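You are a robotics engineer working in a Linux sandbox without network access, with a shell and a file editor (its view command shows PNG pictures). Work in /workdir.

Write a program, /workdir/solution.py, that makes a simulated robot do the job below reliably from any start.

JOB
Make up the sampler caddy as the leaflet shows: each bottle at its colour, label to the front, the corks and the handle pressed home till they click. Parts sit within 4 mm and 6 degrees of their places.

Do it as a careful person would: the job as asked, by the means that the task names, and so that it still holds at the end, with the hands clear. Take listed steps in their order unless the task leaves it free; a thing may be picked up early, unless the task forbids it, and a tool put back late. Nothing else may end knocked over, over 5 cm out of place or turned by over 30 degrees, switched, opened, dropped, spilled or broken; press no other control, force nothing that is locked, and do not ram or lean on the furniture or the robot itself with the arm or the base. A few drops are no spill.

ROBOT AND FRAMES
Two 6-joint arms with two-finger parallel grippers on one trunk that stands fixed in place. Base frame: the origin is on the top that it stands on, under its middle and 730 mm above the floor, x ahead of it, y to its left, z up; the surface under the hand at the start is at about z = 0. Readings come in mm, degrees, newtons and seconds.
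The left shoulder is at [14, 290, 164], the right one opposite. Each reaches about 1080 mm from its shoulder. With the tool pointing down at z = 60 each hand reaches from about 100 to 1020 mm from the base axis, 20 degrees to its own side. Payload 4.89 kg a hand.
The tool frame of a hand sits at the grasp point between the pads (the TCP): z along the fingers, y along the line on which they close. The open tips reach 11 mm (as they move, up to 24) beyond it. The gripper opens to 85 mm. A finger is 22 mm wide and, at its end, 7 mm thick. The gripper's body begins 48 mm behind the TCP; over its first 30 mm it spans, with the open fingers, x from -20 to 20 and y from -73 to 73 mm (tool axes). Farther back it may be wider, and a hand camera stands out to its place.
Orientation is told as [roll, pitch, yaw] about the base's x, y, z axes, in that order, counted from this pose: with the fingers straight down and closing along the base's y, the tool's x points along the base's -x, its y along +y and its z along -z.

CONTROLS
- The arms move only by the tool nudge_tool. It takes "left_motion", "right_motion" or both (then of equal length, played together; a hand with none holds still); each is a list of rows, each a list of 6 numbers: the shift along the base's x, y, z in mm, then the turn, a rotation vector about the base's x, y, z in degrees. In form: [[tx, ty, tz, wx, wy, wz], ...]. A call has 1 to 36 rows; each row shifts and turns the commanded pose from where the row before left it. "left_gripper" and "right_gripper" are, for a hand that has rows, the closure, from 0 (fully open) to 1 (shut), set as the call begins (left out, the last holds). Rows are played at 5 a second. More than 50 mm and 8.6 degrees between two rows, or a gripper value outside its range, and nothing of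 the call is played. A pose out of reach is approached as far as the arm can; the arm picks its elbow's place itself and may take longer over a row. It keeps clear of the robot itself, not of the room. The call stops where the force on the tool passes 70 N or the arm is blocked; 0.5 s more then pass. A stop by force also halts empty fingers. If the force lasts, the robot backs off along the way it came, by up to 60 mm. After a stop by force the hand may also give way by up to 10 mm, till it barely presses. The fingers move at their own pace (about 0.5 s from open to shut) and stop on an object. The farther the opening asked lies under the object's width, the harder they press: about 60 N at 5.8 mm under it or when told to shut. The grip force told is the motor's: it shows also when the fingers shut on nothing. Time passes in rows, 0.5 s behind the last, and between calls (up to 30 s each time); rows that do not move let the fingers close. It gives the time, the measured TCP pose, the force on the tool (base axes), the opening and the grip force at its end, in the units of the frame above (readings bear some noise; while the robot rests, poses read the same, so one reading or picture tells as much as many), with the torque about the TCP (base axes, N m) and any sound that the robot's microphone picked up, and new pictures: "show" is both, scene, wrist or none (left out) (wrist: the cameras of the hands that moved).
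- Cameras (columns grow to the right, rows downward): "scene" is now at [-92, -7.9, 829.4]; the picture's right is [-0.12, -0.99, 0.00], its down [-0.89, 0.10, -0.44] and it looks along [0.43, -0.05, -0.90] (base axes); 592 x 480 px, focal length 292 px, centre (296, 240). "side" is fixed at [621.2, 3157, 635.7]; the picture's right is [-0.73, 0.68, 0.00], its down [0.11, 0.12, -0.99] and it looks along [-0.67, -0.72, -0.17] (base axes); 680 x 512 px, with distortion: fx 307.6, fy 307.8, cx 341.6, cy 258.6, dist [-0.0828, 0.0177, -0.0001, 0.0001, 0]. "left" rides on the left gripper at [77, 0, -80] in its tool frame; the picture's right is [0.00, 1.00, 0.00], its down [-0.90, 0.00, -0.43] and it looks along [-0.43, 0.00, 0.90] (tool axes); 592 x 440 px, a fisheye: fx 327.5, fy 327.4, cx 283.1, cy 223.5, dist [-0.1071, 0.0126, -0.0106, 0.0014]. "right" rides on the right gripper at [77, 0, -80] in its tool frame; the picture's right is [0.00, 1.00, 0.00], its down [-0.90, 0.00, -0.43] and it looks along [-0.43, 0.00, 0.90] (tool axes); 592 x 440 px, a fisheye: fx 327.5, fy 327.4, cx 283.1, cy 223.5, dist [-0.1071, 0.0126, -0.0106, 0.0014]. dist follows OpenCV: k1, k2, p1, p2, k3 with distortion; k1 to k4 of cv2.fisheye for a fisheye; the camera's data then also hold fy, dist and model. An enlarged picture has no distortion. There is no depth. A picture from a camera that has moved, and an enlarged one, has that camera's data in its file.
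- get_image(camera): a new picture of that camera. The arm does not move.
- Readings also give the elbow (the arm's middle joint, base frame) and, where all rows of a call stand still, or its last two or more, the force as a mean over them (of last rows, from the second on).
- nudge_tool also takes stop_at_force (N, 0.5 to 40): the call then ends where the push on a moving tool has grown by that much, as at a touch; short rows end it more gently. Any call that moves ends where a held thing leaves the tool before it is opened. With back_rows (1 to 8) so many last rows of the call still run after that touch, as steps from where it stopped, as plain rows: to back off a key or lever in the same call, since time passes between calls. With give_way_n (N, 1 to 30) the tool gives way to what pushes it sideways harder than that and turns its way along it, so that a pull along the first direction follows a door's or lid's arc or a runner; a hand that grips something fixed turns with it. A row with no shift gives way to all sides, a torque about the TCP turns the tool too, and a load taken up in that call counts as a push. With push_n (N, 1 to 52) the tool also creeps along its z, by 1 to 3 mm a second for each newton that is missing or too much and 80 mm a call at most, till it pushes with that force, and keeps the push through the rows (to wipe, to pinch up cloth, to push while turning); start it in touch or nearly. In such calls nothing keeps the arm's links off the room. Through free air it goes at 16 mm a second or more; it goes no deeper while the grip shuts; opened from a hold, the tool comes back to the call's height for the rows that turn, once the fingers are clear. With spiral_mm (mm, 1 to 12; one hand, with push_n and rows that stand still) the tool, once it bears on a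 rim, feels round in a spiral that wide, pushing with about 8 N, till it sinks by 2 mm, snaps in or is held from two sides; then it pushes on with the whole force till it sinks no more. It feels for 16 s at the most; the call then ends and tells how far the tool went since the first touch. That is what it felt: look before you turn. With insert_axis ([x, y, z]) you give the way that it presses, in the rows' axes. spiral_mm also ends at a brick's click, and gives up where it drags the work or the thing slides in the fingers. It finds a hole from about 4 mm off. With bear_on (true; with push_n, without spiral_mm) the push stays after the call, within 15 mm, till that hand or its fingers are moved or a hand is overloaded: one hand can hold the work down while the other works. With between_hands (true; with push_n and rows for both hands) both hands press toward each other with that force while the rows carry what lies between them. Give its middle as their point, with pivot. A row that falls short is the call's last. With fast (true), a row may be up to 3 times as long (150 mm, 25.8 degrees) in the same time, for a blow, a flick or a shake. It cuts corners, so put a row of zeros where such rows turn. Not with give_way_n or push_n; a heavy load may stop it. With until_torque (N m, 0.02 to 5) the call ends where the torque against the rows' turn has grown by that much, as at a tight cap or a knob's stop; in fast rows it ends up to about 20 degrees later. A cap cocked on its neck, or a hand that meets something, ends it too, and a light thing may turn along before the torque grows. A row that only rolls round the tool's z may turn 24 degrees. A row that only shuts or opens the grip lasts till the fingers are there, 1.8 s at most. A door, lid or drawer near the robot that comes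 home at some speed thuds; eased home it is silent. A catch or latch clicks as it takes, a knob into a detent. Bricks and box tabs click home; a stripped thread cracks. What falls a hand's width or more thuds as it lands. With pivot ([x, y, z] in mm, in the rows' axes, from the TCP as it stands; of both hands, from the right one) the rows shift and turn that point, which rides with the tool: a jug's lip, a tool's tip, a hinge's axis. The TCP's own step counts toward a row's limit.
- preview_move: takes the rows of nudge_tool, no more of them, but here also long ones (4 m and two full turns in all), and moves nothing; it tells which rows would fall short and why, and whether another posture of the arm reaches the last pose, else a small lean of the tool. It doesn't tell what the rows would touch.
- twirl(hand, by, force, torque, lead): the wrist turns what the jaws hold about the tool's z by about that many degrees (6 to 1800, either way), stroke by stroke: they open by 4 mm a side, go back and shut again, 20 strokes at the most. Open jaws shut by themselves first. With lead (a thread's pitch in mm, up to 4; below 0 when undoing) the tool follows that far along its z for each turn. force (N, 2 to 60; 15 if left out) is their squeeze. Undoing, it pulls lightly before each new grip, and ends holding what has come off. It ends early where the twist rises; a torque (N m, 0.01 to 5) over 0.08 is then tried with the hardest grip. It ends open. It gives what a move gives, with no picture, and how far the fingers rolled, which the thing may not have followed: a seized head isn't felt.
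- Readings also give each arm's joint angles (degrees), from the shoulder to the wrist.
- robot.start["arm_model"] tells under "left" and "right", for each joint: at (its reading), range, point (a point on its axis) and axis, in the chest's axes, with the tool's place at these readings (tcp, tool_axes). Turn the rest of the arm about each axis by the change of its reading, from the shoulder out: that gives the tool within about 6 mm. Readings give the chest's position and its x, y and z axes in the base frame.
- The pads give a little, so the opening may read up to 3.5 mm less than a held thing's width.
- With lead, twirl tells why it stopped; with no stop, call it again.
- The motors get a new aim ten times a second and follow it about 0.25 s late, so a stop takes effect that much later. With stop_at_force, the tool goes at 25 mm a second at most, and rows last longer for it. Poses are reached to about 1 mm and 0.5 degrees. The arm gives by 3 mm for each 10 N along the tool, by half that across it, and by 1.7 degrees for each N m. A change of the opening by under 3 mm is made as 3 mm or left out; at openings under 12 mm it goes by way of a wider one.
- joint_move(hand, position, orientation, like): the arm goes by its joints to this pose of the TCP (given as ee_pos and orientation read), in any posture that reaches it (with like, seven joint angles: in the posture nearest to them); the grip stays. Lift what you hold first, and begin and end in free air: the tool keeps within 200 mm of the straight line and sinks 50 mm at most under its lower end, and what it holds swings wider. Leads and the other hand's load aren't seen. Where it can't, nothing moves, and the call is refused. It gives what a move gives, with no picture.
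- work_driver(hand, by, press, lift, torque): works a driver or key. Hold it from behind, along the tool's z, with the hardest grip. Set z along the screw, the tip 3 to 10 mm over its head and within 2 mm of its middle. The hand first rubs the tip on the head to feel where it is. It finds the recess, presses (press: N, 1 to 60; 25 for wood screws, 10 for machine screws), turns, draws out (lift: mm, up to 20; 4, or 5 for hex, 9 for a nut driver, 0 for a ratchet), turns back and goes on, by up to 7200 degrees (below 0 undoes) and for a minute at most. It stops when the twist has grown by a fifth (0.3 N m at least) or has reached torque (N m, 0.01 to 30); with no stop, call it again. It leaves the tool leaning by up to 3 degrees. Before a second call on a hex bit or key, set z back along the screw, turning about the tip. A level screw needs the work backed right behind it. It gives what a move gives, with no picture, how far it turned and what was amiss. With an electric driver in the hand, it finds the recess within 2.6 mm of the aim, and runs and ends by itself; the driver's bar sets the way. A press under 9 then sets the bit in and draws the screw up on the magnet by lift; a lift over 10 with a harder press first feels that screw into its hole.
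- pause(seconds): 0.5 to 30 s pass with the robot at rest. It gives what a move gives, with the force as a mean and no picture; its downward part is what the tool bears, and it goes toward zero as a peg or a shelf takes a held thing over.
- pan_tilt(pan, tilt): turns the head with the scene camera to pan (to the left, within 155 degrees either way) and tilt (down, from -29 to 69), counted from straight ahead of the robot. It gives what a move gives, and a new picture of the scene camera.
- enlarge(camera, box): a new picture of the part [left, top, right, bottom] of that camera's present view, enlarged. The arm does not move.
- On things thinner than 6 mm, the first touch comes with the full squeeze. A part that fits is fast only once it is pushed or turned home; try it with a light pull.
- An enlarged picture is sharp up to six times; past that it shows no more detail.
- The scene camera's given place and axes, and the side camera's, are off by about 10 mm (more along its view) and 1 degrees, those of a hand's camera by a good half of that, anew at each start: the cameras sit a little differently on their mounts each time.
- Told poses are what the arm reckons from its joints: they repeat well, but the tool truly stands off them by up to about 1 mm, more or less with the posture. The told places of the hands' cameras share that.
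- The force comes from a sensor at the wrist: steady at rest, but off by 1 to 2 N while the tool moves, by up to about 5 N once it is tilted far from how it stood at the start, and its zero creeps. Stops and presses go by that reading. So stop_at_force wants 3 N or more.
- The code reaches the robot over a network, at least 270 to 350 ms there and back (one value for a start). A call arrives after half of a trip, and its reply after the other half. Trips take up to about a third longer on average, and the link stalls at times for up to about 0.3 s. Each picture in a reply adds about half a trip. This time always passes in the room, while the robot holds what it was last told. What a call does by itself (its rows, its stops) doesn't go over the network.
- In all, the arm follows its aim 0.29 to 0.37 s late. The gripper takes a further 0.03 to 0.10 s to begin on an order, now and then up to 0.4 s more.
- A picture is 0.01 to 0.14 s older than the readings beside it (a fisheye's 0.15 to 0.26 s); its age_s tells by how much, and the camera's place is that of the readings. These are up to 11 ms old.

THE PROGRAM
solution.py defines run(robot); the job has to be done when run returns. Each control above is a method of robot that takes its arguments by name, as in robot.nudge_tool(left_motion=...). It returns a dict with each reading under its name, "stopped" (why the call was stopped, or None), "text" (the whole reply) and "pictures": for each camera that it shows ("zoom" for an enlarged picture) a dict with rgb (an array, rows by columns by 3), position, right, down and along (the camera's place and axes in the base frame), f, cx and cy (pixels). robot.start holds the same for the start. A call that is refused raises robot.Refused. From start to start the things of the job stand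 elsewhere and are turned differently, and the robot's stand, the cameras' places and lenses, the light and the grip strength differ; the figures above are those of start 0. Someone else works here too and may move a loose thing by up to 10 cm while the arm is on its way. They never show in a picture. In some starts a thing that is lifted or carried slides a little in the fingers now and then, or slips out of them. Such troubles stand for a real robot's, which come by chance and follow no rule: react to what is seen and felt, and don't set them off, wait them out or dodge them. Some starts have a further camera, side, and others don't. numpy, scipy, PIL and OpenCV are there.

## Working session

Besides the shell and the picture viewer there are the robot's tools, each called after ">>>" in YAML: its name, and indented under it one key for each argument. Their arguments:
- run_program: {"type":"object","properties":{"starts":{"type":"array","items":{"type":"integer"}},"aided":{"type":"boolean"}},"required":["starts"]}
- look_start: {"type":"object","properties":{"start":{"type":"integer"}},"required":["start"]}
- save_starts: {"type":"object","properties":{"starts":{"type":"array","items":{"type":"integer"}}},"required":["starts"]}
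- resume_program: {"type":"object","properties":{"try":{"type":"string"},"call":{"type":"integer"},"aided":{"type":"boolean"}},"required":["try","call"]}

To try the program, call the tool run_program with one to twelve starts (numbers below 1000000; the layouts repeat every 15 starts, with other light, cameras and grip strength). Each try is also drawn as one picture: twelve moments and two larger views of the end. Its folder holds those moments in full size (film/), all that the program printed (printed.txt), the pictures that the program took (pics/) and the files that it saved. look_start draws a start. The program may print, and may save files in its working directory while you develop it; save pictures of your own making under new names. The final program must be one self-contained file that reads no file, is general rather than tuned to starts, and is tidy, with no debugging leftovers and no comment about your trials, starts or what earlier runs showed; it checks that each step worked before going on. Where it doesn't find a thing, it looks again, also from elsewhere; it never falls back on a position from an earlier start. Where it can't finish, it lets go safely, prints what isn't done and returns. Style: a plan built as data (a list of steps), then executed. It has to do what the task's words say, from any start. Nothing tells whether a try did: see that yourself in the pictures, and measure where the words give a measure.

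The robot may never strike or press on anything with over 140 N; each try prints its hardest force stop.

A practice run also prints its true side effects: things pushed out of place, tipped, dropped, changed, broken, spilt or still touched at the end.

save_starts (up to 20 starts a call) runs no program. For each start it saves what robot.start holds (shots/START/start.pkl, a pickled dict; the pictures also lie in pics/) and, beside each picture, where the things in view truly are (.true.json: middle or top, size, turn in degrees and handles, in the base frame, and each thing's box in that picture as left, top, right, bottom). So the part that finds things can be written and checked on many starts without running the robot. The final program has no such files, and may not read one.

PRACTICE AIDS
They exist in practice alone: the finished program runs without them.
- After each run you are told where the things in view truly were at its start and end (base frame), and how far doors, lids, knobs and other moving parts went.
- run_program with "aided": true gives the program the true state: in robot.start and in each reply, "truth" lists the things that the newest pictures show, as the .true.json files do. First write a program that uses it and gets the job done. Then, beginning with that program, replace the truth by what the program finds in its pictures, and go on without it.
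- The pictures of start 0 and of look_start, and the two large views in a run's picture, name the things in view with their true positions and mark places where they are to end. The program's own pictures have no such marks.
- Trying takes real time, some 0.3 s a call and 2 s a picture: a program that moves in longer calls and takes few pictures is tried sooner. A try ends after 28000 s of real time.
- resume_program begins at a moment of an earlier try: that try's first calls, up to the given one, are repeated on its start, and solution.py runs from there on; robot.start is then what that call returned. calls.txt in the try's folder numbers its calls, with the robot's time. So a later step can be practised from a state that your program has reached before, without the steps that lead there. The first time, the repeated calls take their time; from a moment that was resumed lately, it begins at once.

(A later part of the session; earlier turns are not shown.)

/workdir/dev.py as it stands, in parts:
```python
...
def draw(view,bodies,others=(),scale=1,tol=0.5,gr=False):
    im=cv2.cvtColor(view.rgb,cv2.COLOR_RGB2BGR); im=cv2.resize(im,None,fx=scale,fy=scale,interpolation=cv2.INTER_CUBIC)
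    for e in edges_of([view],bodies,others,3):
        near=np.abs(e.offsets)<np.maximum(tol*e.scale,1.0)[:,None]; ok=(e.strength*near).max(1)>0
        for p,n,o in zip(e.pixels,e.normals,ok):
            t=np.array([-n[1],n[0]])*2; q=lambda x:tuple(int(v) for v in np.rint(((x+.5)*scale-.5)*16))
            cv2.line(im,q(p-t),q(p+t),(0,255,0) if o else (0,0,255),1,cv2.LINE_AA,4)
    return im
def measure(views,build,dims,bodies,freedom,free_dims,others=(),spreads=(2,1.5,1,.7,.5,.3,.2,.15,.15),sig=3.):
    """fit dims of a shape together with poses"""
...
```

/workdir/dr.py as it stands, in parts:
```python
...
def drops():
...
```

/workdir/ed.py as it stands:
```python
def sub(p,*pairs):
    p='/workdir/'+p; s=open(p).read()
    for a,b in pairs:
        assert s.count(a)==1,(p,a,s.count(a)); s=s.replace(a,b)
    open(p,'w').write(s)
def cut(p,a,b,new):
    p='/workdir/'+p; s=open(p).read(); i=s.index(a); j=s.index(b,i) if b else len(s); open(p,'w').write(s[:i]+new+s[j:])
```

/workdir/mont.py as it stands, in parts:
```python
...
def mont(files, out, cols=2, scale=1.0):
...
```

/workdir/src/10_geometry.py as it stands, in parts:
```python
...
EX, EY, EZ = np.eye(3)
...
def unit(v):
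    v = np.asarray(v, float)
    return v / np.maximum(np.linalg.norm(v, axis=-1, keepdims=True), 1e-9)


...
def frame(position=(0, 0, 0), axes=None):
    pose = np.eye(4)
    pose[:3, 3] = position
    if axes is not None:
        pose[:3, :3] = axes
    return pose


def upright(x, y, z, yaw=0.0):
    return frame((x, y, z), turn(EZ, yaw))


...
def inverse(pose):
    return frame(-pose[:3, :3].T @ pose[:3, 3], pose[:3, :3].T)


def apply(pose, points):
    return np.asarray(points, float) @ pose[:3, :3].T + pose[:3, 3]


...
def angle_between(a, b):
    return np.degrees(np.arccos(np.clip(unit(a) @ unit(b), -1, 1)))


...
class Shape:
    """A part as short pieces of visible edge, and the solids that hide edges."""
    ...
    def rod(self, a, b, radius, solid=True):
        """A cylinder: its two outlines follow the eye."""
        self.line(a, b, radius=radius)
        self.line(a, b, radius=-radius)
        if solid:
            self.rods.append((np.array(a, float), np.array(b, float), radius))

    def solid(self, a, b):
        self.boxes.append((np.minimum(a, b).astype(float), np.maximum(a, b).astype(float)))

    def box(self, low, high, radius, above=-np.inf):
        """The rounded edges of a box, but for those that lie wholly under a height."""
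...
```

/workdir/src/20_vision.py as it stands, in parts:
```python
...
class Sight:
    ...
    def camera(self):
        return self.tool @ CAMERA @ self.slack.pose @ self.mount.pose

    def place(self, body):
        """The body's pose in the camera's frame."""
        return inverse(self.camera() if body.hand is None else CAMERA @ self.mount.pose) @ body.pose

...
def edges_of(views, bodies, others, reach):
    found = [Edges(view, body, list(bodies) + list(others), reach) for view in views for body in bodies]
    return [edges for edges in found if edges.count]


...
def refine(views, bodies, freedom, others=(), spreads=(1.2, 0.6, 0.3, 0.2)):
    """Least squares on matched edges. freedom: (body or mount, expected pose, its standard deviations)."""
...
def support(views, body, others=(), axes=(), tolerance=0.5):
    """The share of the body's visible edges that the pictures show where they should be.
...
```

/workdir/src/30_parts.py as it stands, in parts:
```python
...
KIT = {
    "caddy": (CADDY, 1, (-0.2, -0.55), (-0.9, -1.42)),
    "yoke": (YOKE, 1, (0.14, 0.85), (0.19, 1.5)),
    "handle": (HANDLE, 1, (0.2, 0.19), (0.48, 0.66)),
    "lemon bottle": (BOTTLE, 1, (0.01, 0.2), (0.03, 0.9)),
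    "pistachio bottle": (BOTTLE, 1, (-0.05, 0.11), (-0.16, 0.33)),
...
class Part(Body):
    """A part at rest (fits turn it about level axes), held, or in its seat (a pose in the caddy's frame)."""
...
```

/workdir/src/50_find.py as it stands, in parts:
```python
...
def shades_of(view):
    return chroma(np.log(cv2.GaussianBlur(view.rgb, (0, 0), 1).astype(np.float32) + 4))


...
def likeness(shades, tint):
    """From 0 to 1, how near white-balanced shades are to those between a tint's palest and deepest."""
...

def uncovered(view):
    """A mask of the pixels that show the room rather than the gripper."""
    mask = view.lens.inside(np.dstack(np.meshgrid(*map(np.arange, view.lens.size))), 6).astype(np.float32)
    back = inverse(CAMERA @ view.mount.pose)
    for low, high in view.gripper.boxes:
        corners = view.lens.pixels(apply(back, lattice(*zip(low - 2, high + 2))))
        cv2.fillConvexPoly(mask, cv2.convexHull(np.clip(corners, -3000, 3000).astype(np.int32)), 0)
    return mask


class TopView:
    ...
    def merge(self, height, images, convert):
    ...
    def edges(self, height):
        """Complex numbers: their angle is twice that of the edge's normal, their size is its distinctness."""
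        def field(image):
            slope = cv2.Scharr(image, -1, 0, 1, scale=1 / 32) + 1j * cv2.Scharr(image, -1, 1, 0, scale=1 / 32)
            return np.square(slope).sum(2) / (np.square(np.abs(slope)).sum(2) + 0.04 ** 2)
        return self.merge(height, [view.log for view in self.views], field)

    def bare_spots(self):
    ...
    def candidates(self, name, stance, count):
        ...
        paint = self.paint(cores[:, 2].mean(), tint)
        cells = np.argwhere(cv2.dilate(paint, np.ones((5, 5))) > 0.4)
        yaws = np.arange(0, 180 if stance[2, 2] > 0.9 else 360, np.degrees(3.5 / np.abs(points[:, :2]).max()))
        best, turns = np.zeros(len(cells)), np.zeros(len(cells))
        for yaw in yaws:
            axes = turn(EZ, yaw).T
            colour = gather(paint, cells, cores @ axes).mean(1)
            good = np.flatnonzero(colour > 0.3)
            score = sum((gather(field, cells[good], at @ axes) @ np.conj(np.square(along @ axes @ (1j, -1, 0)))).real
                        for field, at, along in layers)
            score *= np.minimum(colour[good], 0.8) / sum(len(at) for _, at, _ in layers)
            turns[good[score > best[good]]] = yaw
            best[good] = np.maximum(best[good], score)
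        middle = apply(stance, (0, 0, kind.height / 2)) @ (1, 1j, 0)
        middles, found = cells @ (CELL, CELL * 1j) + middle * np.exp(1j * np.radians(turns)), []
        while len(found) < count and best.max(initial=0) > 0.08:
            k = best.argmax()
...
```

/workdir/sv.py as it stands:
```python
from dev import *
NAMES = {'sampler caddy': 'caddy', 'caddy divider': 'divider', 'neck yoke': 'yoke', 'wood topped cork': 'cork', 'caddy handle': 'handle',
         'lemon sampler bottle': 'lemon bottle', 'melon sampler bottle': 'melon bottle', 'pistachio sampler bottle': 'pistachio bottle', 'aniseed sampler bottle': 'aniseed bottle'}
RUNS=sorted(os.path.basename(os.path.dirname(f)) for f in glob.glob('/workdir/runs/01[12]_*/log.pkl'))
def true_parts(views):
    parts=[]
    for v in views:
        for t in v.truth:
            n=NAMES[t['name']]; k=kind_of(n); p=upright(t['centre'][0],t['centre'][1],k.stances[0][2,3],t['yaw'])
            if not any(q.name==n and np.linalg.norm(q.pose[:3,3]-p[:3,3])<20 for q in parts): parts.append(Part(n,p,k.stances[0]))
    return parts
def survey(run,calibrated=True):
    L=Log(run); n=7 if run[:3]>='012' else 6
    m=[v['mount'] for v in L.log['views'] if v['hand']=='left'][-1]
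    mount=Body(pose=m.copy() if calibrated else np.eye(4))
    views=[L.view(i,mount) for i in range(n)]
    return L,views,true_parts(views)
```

View /workdir/tmp/a.png

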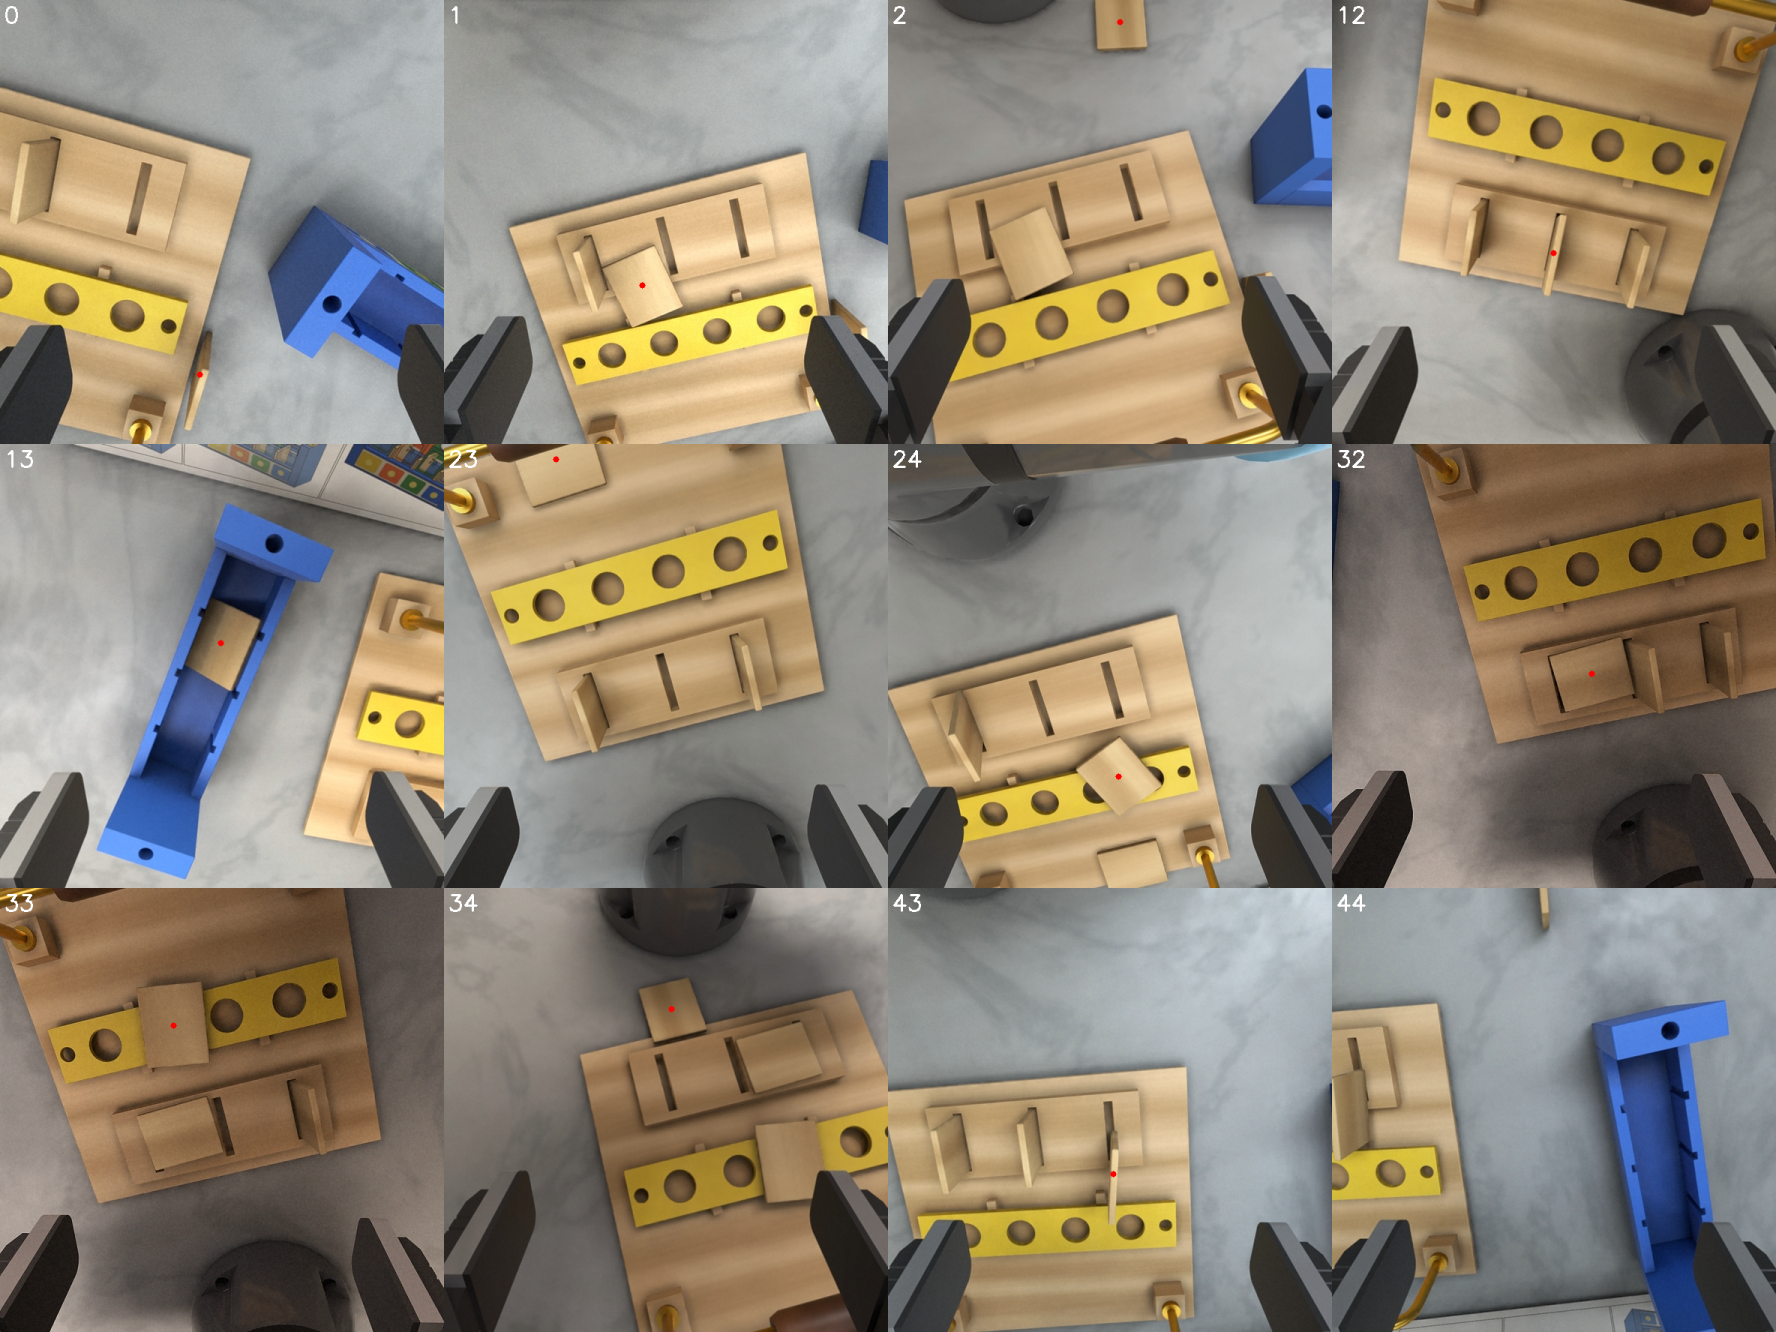

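```bash
cd /workdir && cat > src/52_hunt.py <<'EOF'


class Hunt:
    """Finds a part that may lie anyhow: many random poses are scored against the pictures, and the best bred on."""

    def __init__(self, views, name):
        self.views, self.random = views, np.random.default_rng(0)
        self.kind, _, *tint = KIT[name]
        shape, middle = self.kind.shape, (0, 0, self.kind.height / 2)
        plain = np.flatnonzero(~shape.facing.any(1))
        some = plain[np.linspace(0, len(plain) - 1, 36).astype(int)]
        self.points = (shape.points + shape.corners * shape.radii[:, None] - middle)[some]
        self.spans, self.radii = unit(shape.spans[some]), (shape.radii * ~shape.corners.any(1))[some]
        self.cores, self.lever = self.kind.cores - middle, np.linalg.norm(self.points, axis=1).max()
        self.paints = [likeness(shades_of(view) - view.hand.white, tint) * uncovered(view) for view in views]
        self.fields = [edge_field(view.log) * ridges(view.log) * uncovered(view) for view in views]

    @staticmethod
    def lookup(image, pixels):
        return image[np.clip(pixels.imag, 0, len(image) - 1).astype(int),
                     np.clip(pixels.real, 0, image.shape[1] - 1).astype(int)]

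    def project(self, view, axes, middles, points):
        """Where these points of each pose lie in the picture, as complex numbers, and how many pixels a mm is."""
        back = inverse(view.camera())
        local = (points @ (back[:3, :3] @ axes).transpose(0, 2, 1) + apply(back, middles)[:, None]).astype(np.float32)
        return (view.lens.pixels(local) + 0.5) @ (1, 1j), view.lens.focal[0] / np.maximum(local[..., 2], 50)

    def colour(self, axes, middles, points):
        return np.mean([self.lookup(paint, self.project(view, axes, middles, points)[0]).mean(1)
                        for view, paint in zip(self.views, self.paints)], axis=0)

    def scores(self, axes, middles, blur, stride):
        """How well the pictures show the part's edges, to within blur (mm), and its colour."""
        total, chunks = np.zeros(len(axes)), np.array_split(np.arange(len(axes)), len(axes) // 2000 + 1)
        points, spans, radii = self.points[::stride], self.spans[::stride], self.radii[::stride]
        for view, field in zip(self.views, self.fields):
            sigma = max(1, blur * view.lens.focal[0] / view.camera()[2, 3])
            field = cv2.GaussianBlur(np.dstack([field.real, field.imag]), (0, 0), sigma) @ (1, 1j) * 2.5 * sigma
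            field /= np.maximum(np.abs(field), 1)
            for some in chunks:
                pixels, scale = self.project(view, axes[some], middles[some], points)
                along = self.project(view, axes[some], middles[some], points + spans)[0] - pixels
                normals = 1j * along / (np.abs(along) + 1e-6)
                total[some] += (self.lookup(field, pixels + normals * radii * scale) * normals.conj() ** 2).real.mean(1)
        colour = np.concatenate([self.colour(axes[some], middles[some], self.cores) for some in chunks])
        sunk = np.maximum(0, -2 - middles[:, 2] - (axes[:, 2] @ self.points.T).min(1))
        return total / len(self.views) * np.minimum(colour + 0.15, 0.8) - 0.02 * sunk

    def guesses(self, low, high, count):
        """Poses that are about square to the table or lean about a level edge, and have the colour in place."""
        random, n = self.random, 12 * count
        lean = np.where(random.random(n) < 0.5, random.normal(0, 3, n), random.uniform(-45, 45, n))
        turns = Rotation.from_euler("xz", np.c_[lean, random.uniform(0, 360, n)], degrees=True)
        axes = turns.as_matrix() @ Rotation.create_group("O").as_matrix()[random.integers(24, size=n)]
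        ground = random.uniform(0, np.where(random.random(n) < 0.8, 25, 150))
        middles = np.c_[random.uniform(low, high, (n, 2)), ground - (axes[:, 2] @ self.points.T).min(1)]
        best = np.argsort(-self.colour(axes, middles, self.cores[[0, -1]]).clip(0, 0.7) - 0.1 * random.random(n))
        return axes[best[:count]], middles[best[:count]]

    def distinct(self, axes, middles, scores, cell, count):
        """The best poses, no two of which have their middles in the same cell."""
        order = np.argsort(-scores)
        first = np.unique(np.floor(middles[order] / cell), axis=0, return_index=True)[1]
        best = order[np.sort(first)[:count]]
        return axes[best], middles[best], scores[best]

    def candidates(self, low, high, count):
        """The likeliest poses within these bounds, each with its score."""
        size = 2 + self.lever / 20
        axes, middles = map(np.concatenate, zip(*[self.guesses(low, high, 15000) for _ in range(10)]))
        scores = self.scores(axes, middles, size, 2)
        for share, kept, brood in ((1, 2500, 16), (0.7, 800, 30), (0.45, 300, 60), (0.3, 100, 120), (0.18, 60, 150)):
            axes, middles, _ = self.distinct(axes, middles, scores, 2 * size, kept)
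            steps = self.random.normal(0, share * size, (len(axes), brood, 6)) * (np.arange(brood) > 0)[:, None]
            steps, parents = steps.reshape(-1, 6), np.repeat(np.arange(len(axes)), brood)
            axes = Rotation.from_rotvec(steps[:, 3:] * 1.3 / self.lever).as_matrix() @ axes[parents]
            middles = middles[parents] + steps[:, :3]
            scores = self.scores(axes, middles, max(share * size, 1), 1)
            best = scores.reshape(-1, brood).argmax(1) + np.arange(0, len(scores), brood)
            axes, middles, scores = axes[best], middles[best], scores[best]
        found = zip(*self.distinct(axes, middles, scores, 3 * size, count))
        return [(score, frame(middle, turned) @ frame((0, 0, -self.kind.height / 2))) for turned, middle, score in found]
EOF
python3 - <<'EOF'
from ed import *
sub('src/50_find.py',
('''        def field(image):
            slope = cv2.Scharr(image, -1, 0, 1, scale=1 / 32) + 1j * cv2.Scharr(image, -1, 1, 0, scale=1 / 32)
            return np.square(slope).sum(2) / (np.square(np.abs(slope)).sum(2) + 0.04 ** 2)
        return self.merge(height, [view.log for view in self.views], field)
''','''        return self.merge(height, [view.log for view in self.views], edge_field)
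'''),
('''        """Complex numbers: their angle is twice that of the edge's normal, their size is its distinctness."""
''',''),
('''def uncovered(view):''','''def edge_field(image):
    """Complex numbers: their angle is twice that of the edge's normal, their size is its distinctness."""
    slope = cv2.Scharr(image, -1, 1, 0, scale=1 / 32) + 1j * cv2.Scharr(image, -1, 0, 1, scale=1 / 32)
    return np.square(slope).sum(2) / (np.square(np.abs(slope)).sum(2) + 0.04 ** 2)


def ridges(image):
    slopes = [cv2.Scharr(image, -1, *order, scale=100).astype(np.int16) for order in ((1, 0), (0, 1))]
    return cv2.Canny(*slopes, 25, 50, L2gradient=True) > 0


def uncovered(view):'''),
('@ (1j, -1, 0)','@ (1, -1j, 0)'))
EOF
grep -n "1, -1j" src/50_find.py
cat > h1.py <<'EOF'
from dr import *
import time
D=drops()
def load(i):
    x=D[i]; vs=[x['L'].view(k) for k in x['d']['views']]
    for v in vs: v.hand.white=x['d']['white']
    return x,vs
if __name__=='__main__':
  for i in [int(a) for a in sys.argv[1:]]:
    x,vs=load(i); t0=time.time(); at=x['d']['at'][:2,3]
    c=Hunt(vs,x['name']).candidates(at-200,at+200,12); out=''
    for s,p in c[:8]:
        m=apply(p,(0,0,KIT[x['name']][0].height/2)); e=np.linalg.norm(m-x['true']['centre'])
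        tw=any(np.linalg.norm(m-t['centre'])<8 for t in x['twins']) or any(q.name==x['name'] and np.linalg.norm(q.middle()-m)<8 for q in x['known'])
        out+=' %.2f'%s+('[%.1f t%.0f]'%(e,angle_between(p[:3,2],EZ)) if e<8 else 'T' if tw else '')
    print(i,x['name'][:4],'t%d'%x['true']['tilt'],'%.0fs'%(time.time()-t0),out,flush=True)
EOF
export OMP_NUM_THREADS=1 OPENBLAS_NUM_THREADS=1; (python3 h1.py 0 1 12 13 23 24 > tmp/o1 & python3 h1.py 32 33 34 43 2 44 > tmp/o2; wait; cat tmp/o1 tmp/o2)
```

```text
115:            score = sum((gather(field, cells[good], at @ axes) @ np.conj(np.square(along @ axes @ (1, -1j, 0)))).real
0 divi t180 8s  0.40T 0.39 0.38 0.36T 0.35[1.6 t0] 0.32 0.32 0.31T
1 divi t90 8s  0.55[1.6 t88] 0.41[2.3 t83] 0.40 0.38 0.37T 0.37 0.36 0.36
12 divi t74 8s  0.42T 0.41[2.9 t105] 0.39T 0.38 0.38[3.1 t78] 0.37 0.36 0.36
13 divi t90 8s  0.37 0.35 0.34[2.0 t91] 0.29 0.29 0.29 0.29 0.29
23 divi t90 8s  0.43T 0.39 0.37T 0.36 0.35 0.35T 0.35 0.35
24 divi t90 8s  0.49[0.9 t88] 0.41 0.41T 0.39[2.9 t95] 0.39 0.38 0.37 0.37
32 divi t90 8s  0.54[1.9 t91] 0.45[3.1 t96] 0.43[2.5 t92] 0.42 0.37T 0.35 0.35 0.34
33 divi t90 8s  0.53T 0.52[1.9 t90] 0.50T 0.40[4.6 t73] 0.37 0.36 0.36 0.35
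34 divi t99 8s  0.54T 0.52[2.0 t79] 0.46T 0.44T 0.39 0.39 0.36 0.35
43 divi t90 8s  0.41[0.9 t87] 0.38T 0.37T 0.37 0.36 0.35 0.35 0.34
2 divi t90 8s  0.46T 0.35 0.35 0.35 0.35 0.35 0.34 0.34
44 divi t90 8s  0.34 0.30T 0.29 0.28 0.26 0.26 0.25 0.25
```

```bash
cd /workdir && cat > h2.py <<'EOF'
from h1 import *
def even_support(views, body, others, tol):
    hits,W=[],[]
    for e in edges_of(views,[body],others,4):
        near=np.abs(e.offsets)<np.maximum(tol*e.scale,1.0)[:,None]
        hits.append((e.strength*near).max(1)); P=body.shape.points; q=(P[e.index]-(P.max(0)+P.min(0))/2)/(np.ptp(P,axis=0)/2)
        W.append(np.c_[np.ones(e.count),np.maximum(q,0)**2,np.maximum(-q,0)**2])
    if not hits: return np.zeros(3)
    h=np.concatenate(hits); W=np.vstack(W); h2=np.minimum(h/.4,1)
    a=(h2@W+.6)/(W.sum(0)+1); b=(h@W+.4)/(W.sum(0)+1)
    return np.array([a[0],a.min(),b.min()])
for i in [int(a) for a in sys.argv[1:]]:
    x,vs=load(i); t0=time.time(); at=x['d']['at'][:2,3]; res=[]
    for s,p in Hunt(vs,x['name']).candidates(at-200,at+200,20):
        part=Part(x['name'],p,p); lever=np.abs(part.shape.points-(0,0,part.kind.height/2)).max(); a=120/lever
        refine(vs,[part],[(part,part.pose,[2,2,2,a,a,a])],x['known'],(2,1.2,.7,.4))
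        m=part.middle(); e=np.linalg.norm(m-x['true']['centre'])
        tw=any(np.linalg.norm(m-t['centre'])<8 for t in x['twins']) or any(q.name==x['name'] and np.linalg.norm(q.middle()-m)<8 for q in x['known'])
        if tw and e>=8: continue
        res.append((e,angle_between(part.pose[:3,2],EZ),np.r_[s,even_support(vs,part,x['known'],.7)]))
    good=sorted([r for r in res if r[0]<4],key=lambda r:-r[2][2]); bad=np.array([r[2] for r in res if r[0]>=8]).reshape(-1,4)
    print(i,x['name'][:4],'t%d'%x['true']['tilt'],'%.0fs'%(time.time()-t0),'e%.1f t%.0f'%good[0][:2] if good else '-',good[0][2] if good else '-','bad',bad.max(0,initial=0),'prod %.2f/%.2f'%(good[0][2][0]*good[0][2][2] if good else 0,(bad[:,0]*bad[:,2]).max(initial=0)),flush=True)
EOF
export OMP_NUM_THREADS=1 OPENBLAS_NUM_THREADS=1; (python3 h2.py 0 1 12 13 23 24 14 15 35 5 7 19 4 41 52 > tmp/o1 & python3 h2.py 32 33 34 43 25 3 6 18 27 28 29 47 42 53 8 > tmp/o2; wait; cat tmp/o1 tmp/o2)
```

```text
0 divi t180 9s e0.7 t0 [0.35 0.83 0.75 0.43] bad [0.39 0.57 0.36 0.22] prod 0.26/0.14
1 divi t90 9s e1.2 t89 [0.41 0.84 0.79 0.51] bad [0.4  0.61 0.41 0.26] prod 0.32/0.16
12 divi t74 9s e1.8 t106 [0.41 0.8  0.59 0.41] bad [0.39 0.62 0.3  0.19] prod 0.24/0.11
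13 divi t90 9s e1.5 t90 [0.34 0.77 0.51 0.31] bad [0.35 0.52 0.41 0.23] prod 0.17/0.10
23 divi t90 9s - - bad [0.39 0.63 0.43 0.32] prod 0.00/0.15
24 divi t90 9s e0.6 t90 [0.39 0.77 0.6  0.41] bad [0.41 0.57 0.33 0.26] prod 0.23/0.11
14 yoke t6 11s e0.8 t6 [0.64 0.98 0.91 0.59] bad [0.39 0.86 0.69 0.45] prod 0.59/0.27
15 hand t8 11s e0.7 t7 [0.36 0.87 0.78 0.46] bad [0.23 0.6  0.38 0.23] prod 0.28/0.06
35 hand t56 10s e0.6 t56 [0.36 0.92 0.86 0.48] bad [0.24 0.59 0.36 0.23] prod 0.30/0.07
5 pist t96 9s e2.5 t96 [0.37 0.69 0.54 0.29] bad [0.3  0.53 0.31 0.18] prod 0.20/0.06
7 melo t59 9s e0.6 t59 [0.28 0.7  0.65 0.34] bad [0.26 0.54 0.35 0.21] prod 0.18/0.08
19 melo t87 10s - - bad [0.36 0.5  0.31 0.19] prod 0.00/0.04
4 lemo t0 10s e0.7 t0 [0.46 0.69 0.53 0.24] bad [0.2  0.41 0.36 0.19] prod 0.24/0.06
41 cork t60 9s - - bad [0.3  0.5  0.36 0.19] prod 0.00/0.10
52 cork t60 9s e1.1 t60 [0.23 0.88 0.67 0.39] bad [0.25 0.78 0.38 0.2 ] prod 0.16/0.08
32 divi t90 9s e1.6 t89 [0.43 0.87 0.69 0.44] bad [0.42 0.71 0.48 0.32] prod 0.30/0.16
33 divi t90 9s e0.7 t90 [0.52 0.88 0.83 0.56] bad [0.37 0.65 0.53 0.3 ] prod 0.43/0.16
34 divi t99 9s e1.5 t81 [0.39 0.69 0.51 0.35] bad [0.36 0.49 0.34 0.24] prod 0.20/0.11
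43 divi t90 9s e0.7 t90 [0.41 0.85 0.77 0.53] bad [0.37 0.57 0.43 0.24] prod 0.31/0.15
25 yoke t0 11s e1.0 t0 [0.62 0.82 0.73 0.54] bad [0.34 0.58 0.26 0.17] prod 0.45/0.06
3 hand t0 10s e0.7 t0 [0.4  0.88 0.74 0.45] bad [0.21 0.63 0.31 0.18] prod 0.30/0.05
6 anis t90 10s e0.9 t90 [0.33 0.58 0.44 0.19] bad [0.33 0.46 0.28 0.18] prod 0.14/0.05
18 anis t90 10s e1.5 t90 [0.38 0.69 0.61 0.35] bad [0.34 0.52 0.33 0.23] prod 0.23/0.09
27 lemo t90 9s e1.9 t91 [0.42 0.69 0.53 0.24] bad [0.37 0.55 0.29 0.18] prod 0.22/0.06
28 anis t79 9s e1.5 t79 [0.41 0.63 0.49 0.24] bad [0.34 0.49 0.36 0.21] prod 0.20/0.08
29 melo t96 9s e2.8 t96 [0.19 0.59 0.36 0.16] bad [0.32 0.47 0.29 0.18] prod 0.07/0.04
47 lemo t90 10s e1.2 t92 [0.39 0.59 0.45 0.22] bad [0.39 0.5  0.45 0.23] prod 0.17/0.13
42 cork t90 9s - - bad [0.36 0.77 0.26 0.13] prod 0.00/0.08
53 cork t0 9s e0.9 t1 [0.36 0.8  0.66 0.44] bad [0.48 0.75 0.37 0.21] prod 0.23/0.11
8 cork t0 9s e1.1 t0 [0.62 0.85 0.7  0.51] bad [0.53 0.79 0.24 0.15] prod 0.44/0.12
```

```bash
cd /workdir && cat > h3.py <<'EOF'
from h1 import *
ims=[]
for i in [int(a) for a in sys.argv[1:]]:
    x,vs=load(i); at=x['d']['at'][:2,3]; res=[]
    for s,p in Hunt(vs,x['name']).candidates(at-200,at+200,8):
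        part=Part(x['name'],p,p); lever=np.abs(part.shape.points-(0,0,part.kind.height/2)).max(); a=120/lever
        refine(vs,[part],[(part,part.pose,[2,2,2,a,a,a])],x['known'],(2,1.2,.7,.4)); res.append((np.linalg.norm(part.middle()-x['true']['centre']),s,part))
    e,s,part=min(res,key=lambda r:r[0]); print(i,e,s)
    for v in vs[:2]:
        im=draw(v,[part],x['known'],2,.7); c=v.lens.pixels(apply(inverse(v.camera()),x['true']['centre']))*2
        im=cv2.getRectSubPix(im,(440,440),(float(c[0]),float(c[1]))); cv2.putText(im,str(i),(5,30),0,1,(255,255,255),2); ims.append(im)
mont(ims,'tmp/a.png',4,1)
EOF
python3 h3.py 19 29 41 42
```

```text
19 5.836640486443437 0.21016681400204423
29 2.8468025269232453 0.189283451964568
41 5.940335553829671 0.2828520406718196
42 70.8717430383704 0.28953233000768835
```

View /workdir/tmp/a.png

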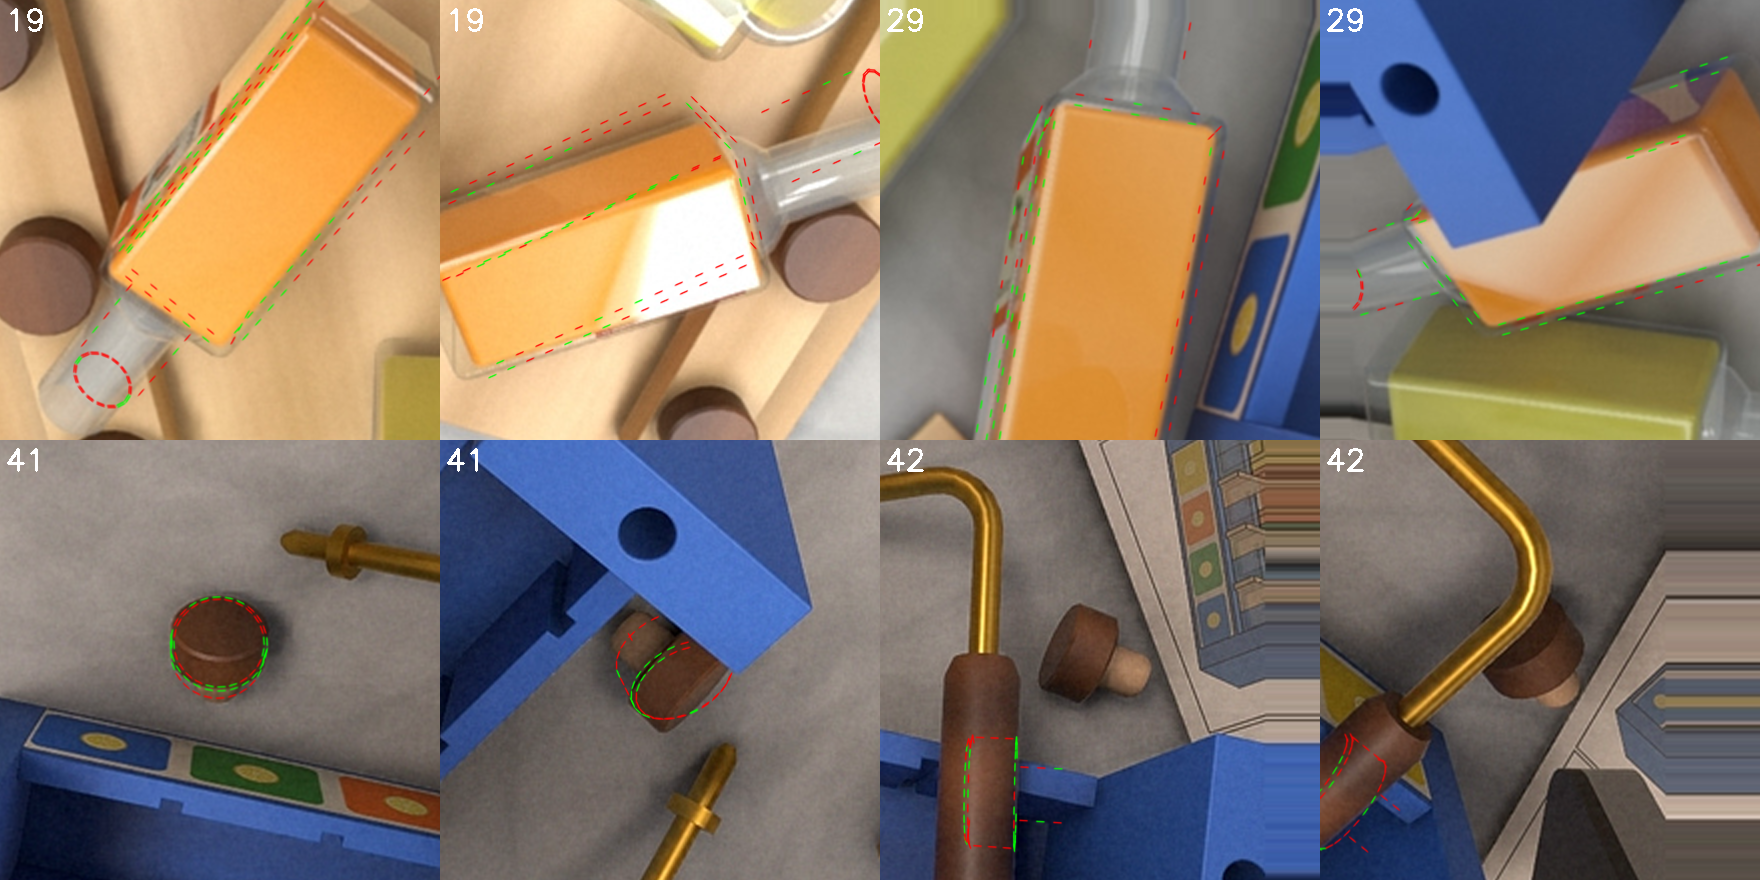

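```bash
cd /workdir
cat > h4.py <<'EOF'
from h1 import *
def build(b=6.,t=88.,w=17.4,r=2.):
    s=Shape(6); s.box((-w,-w,b),(w,w,t),r); s.solid((-w+.5,-w+.5,b+.5),(w-.5,w-.5,t-.5)); s.rod((0,0,103),(0,0,133),10.5,solid=False); return s
for i in (5,18,27,47):
    x,vs=load(i); at=np.array(x['true']['centre'][:2])
    s,p=Hunt(vs,x['name']).candidates(at-10,at+10,1)[0]; part=Part(x['name'],p,p)
    measure(vs,build,dict(b=6.,t=88.,w=17.4),[part],[(part,part.pose,[2,2,2,2,2,2])],['b','w'],x['known'],spreads=(3,2,1.5,1,.7,.5,.4))
    print(part.middle()-x['true']['centre'],support(vs,part,x['known'],(),.7))
EOF
python3 h4.py
```

```text
b=6.28(0.19)  w=18.01(0.05)
[-0.38  0.78  1.58] 0.6508644199972906
b=6.09(0.18)  w=17.96(0.04)
[-0.24 -0.42  0.33] 0.7567938678153333
b=6.23(0.19)  w=17.69(0.04)
[-0.83 -1.06  1.07] 0.7951307200410005
b=6.87(0.17)  w=17.82(0.05)
[ 0.32 -0.79  1.91] 0.5722314263309056
```

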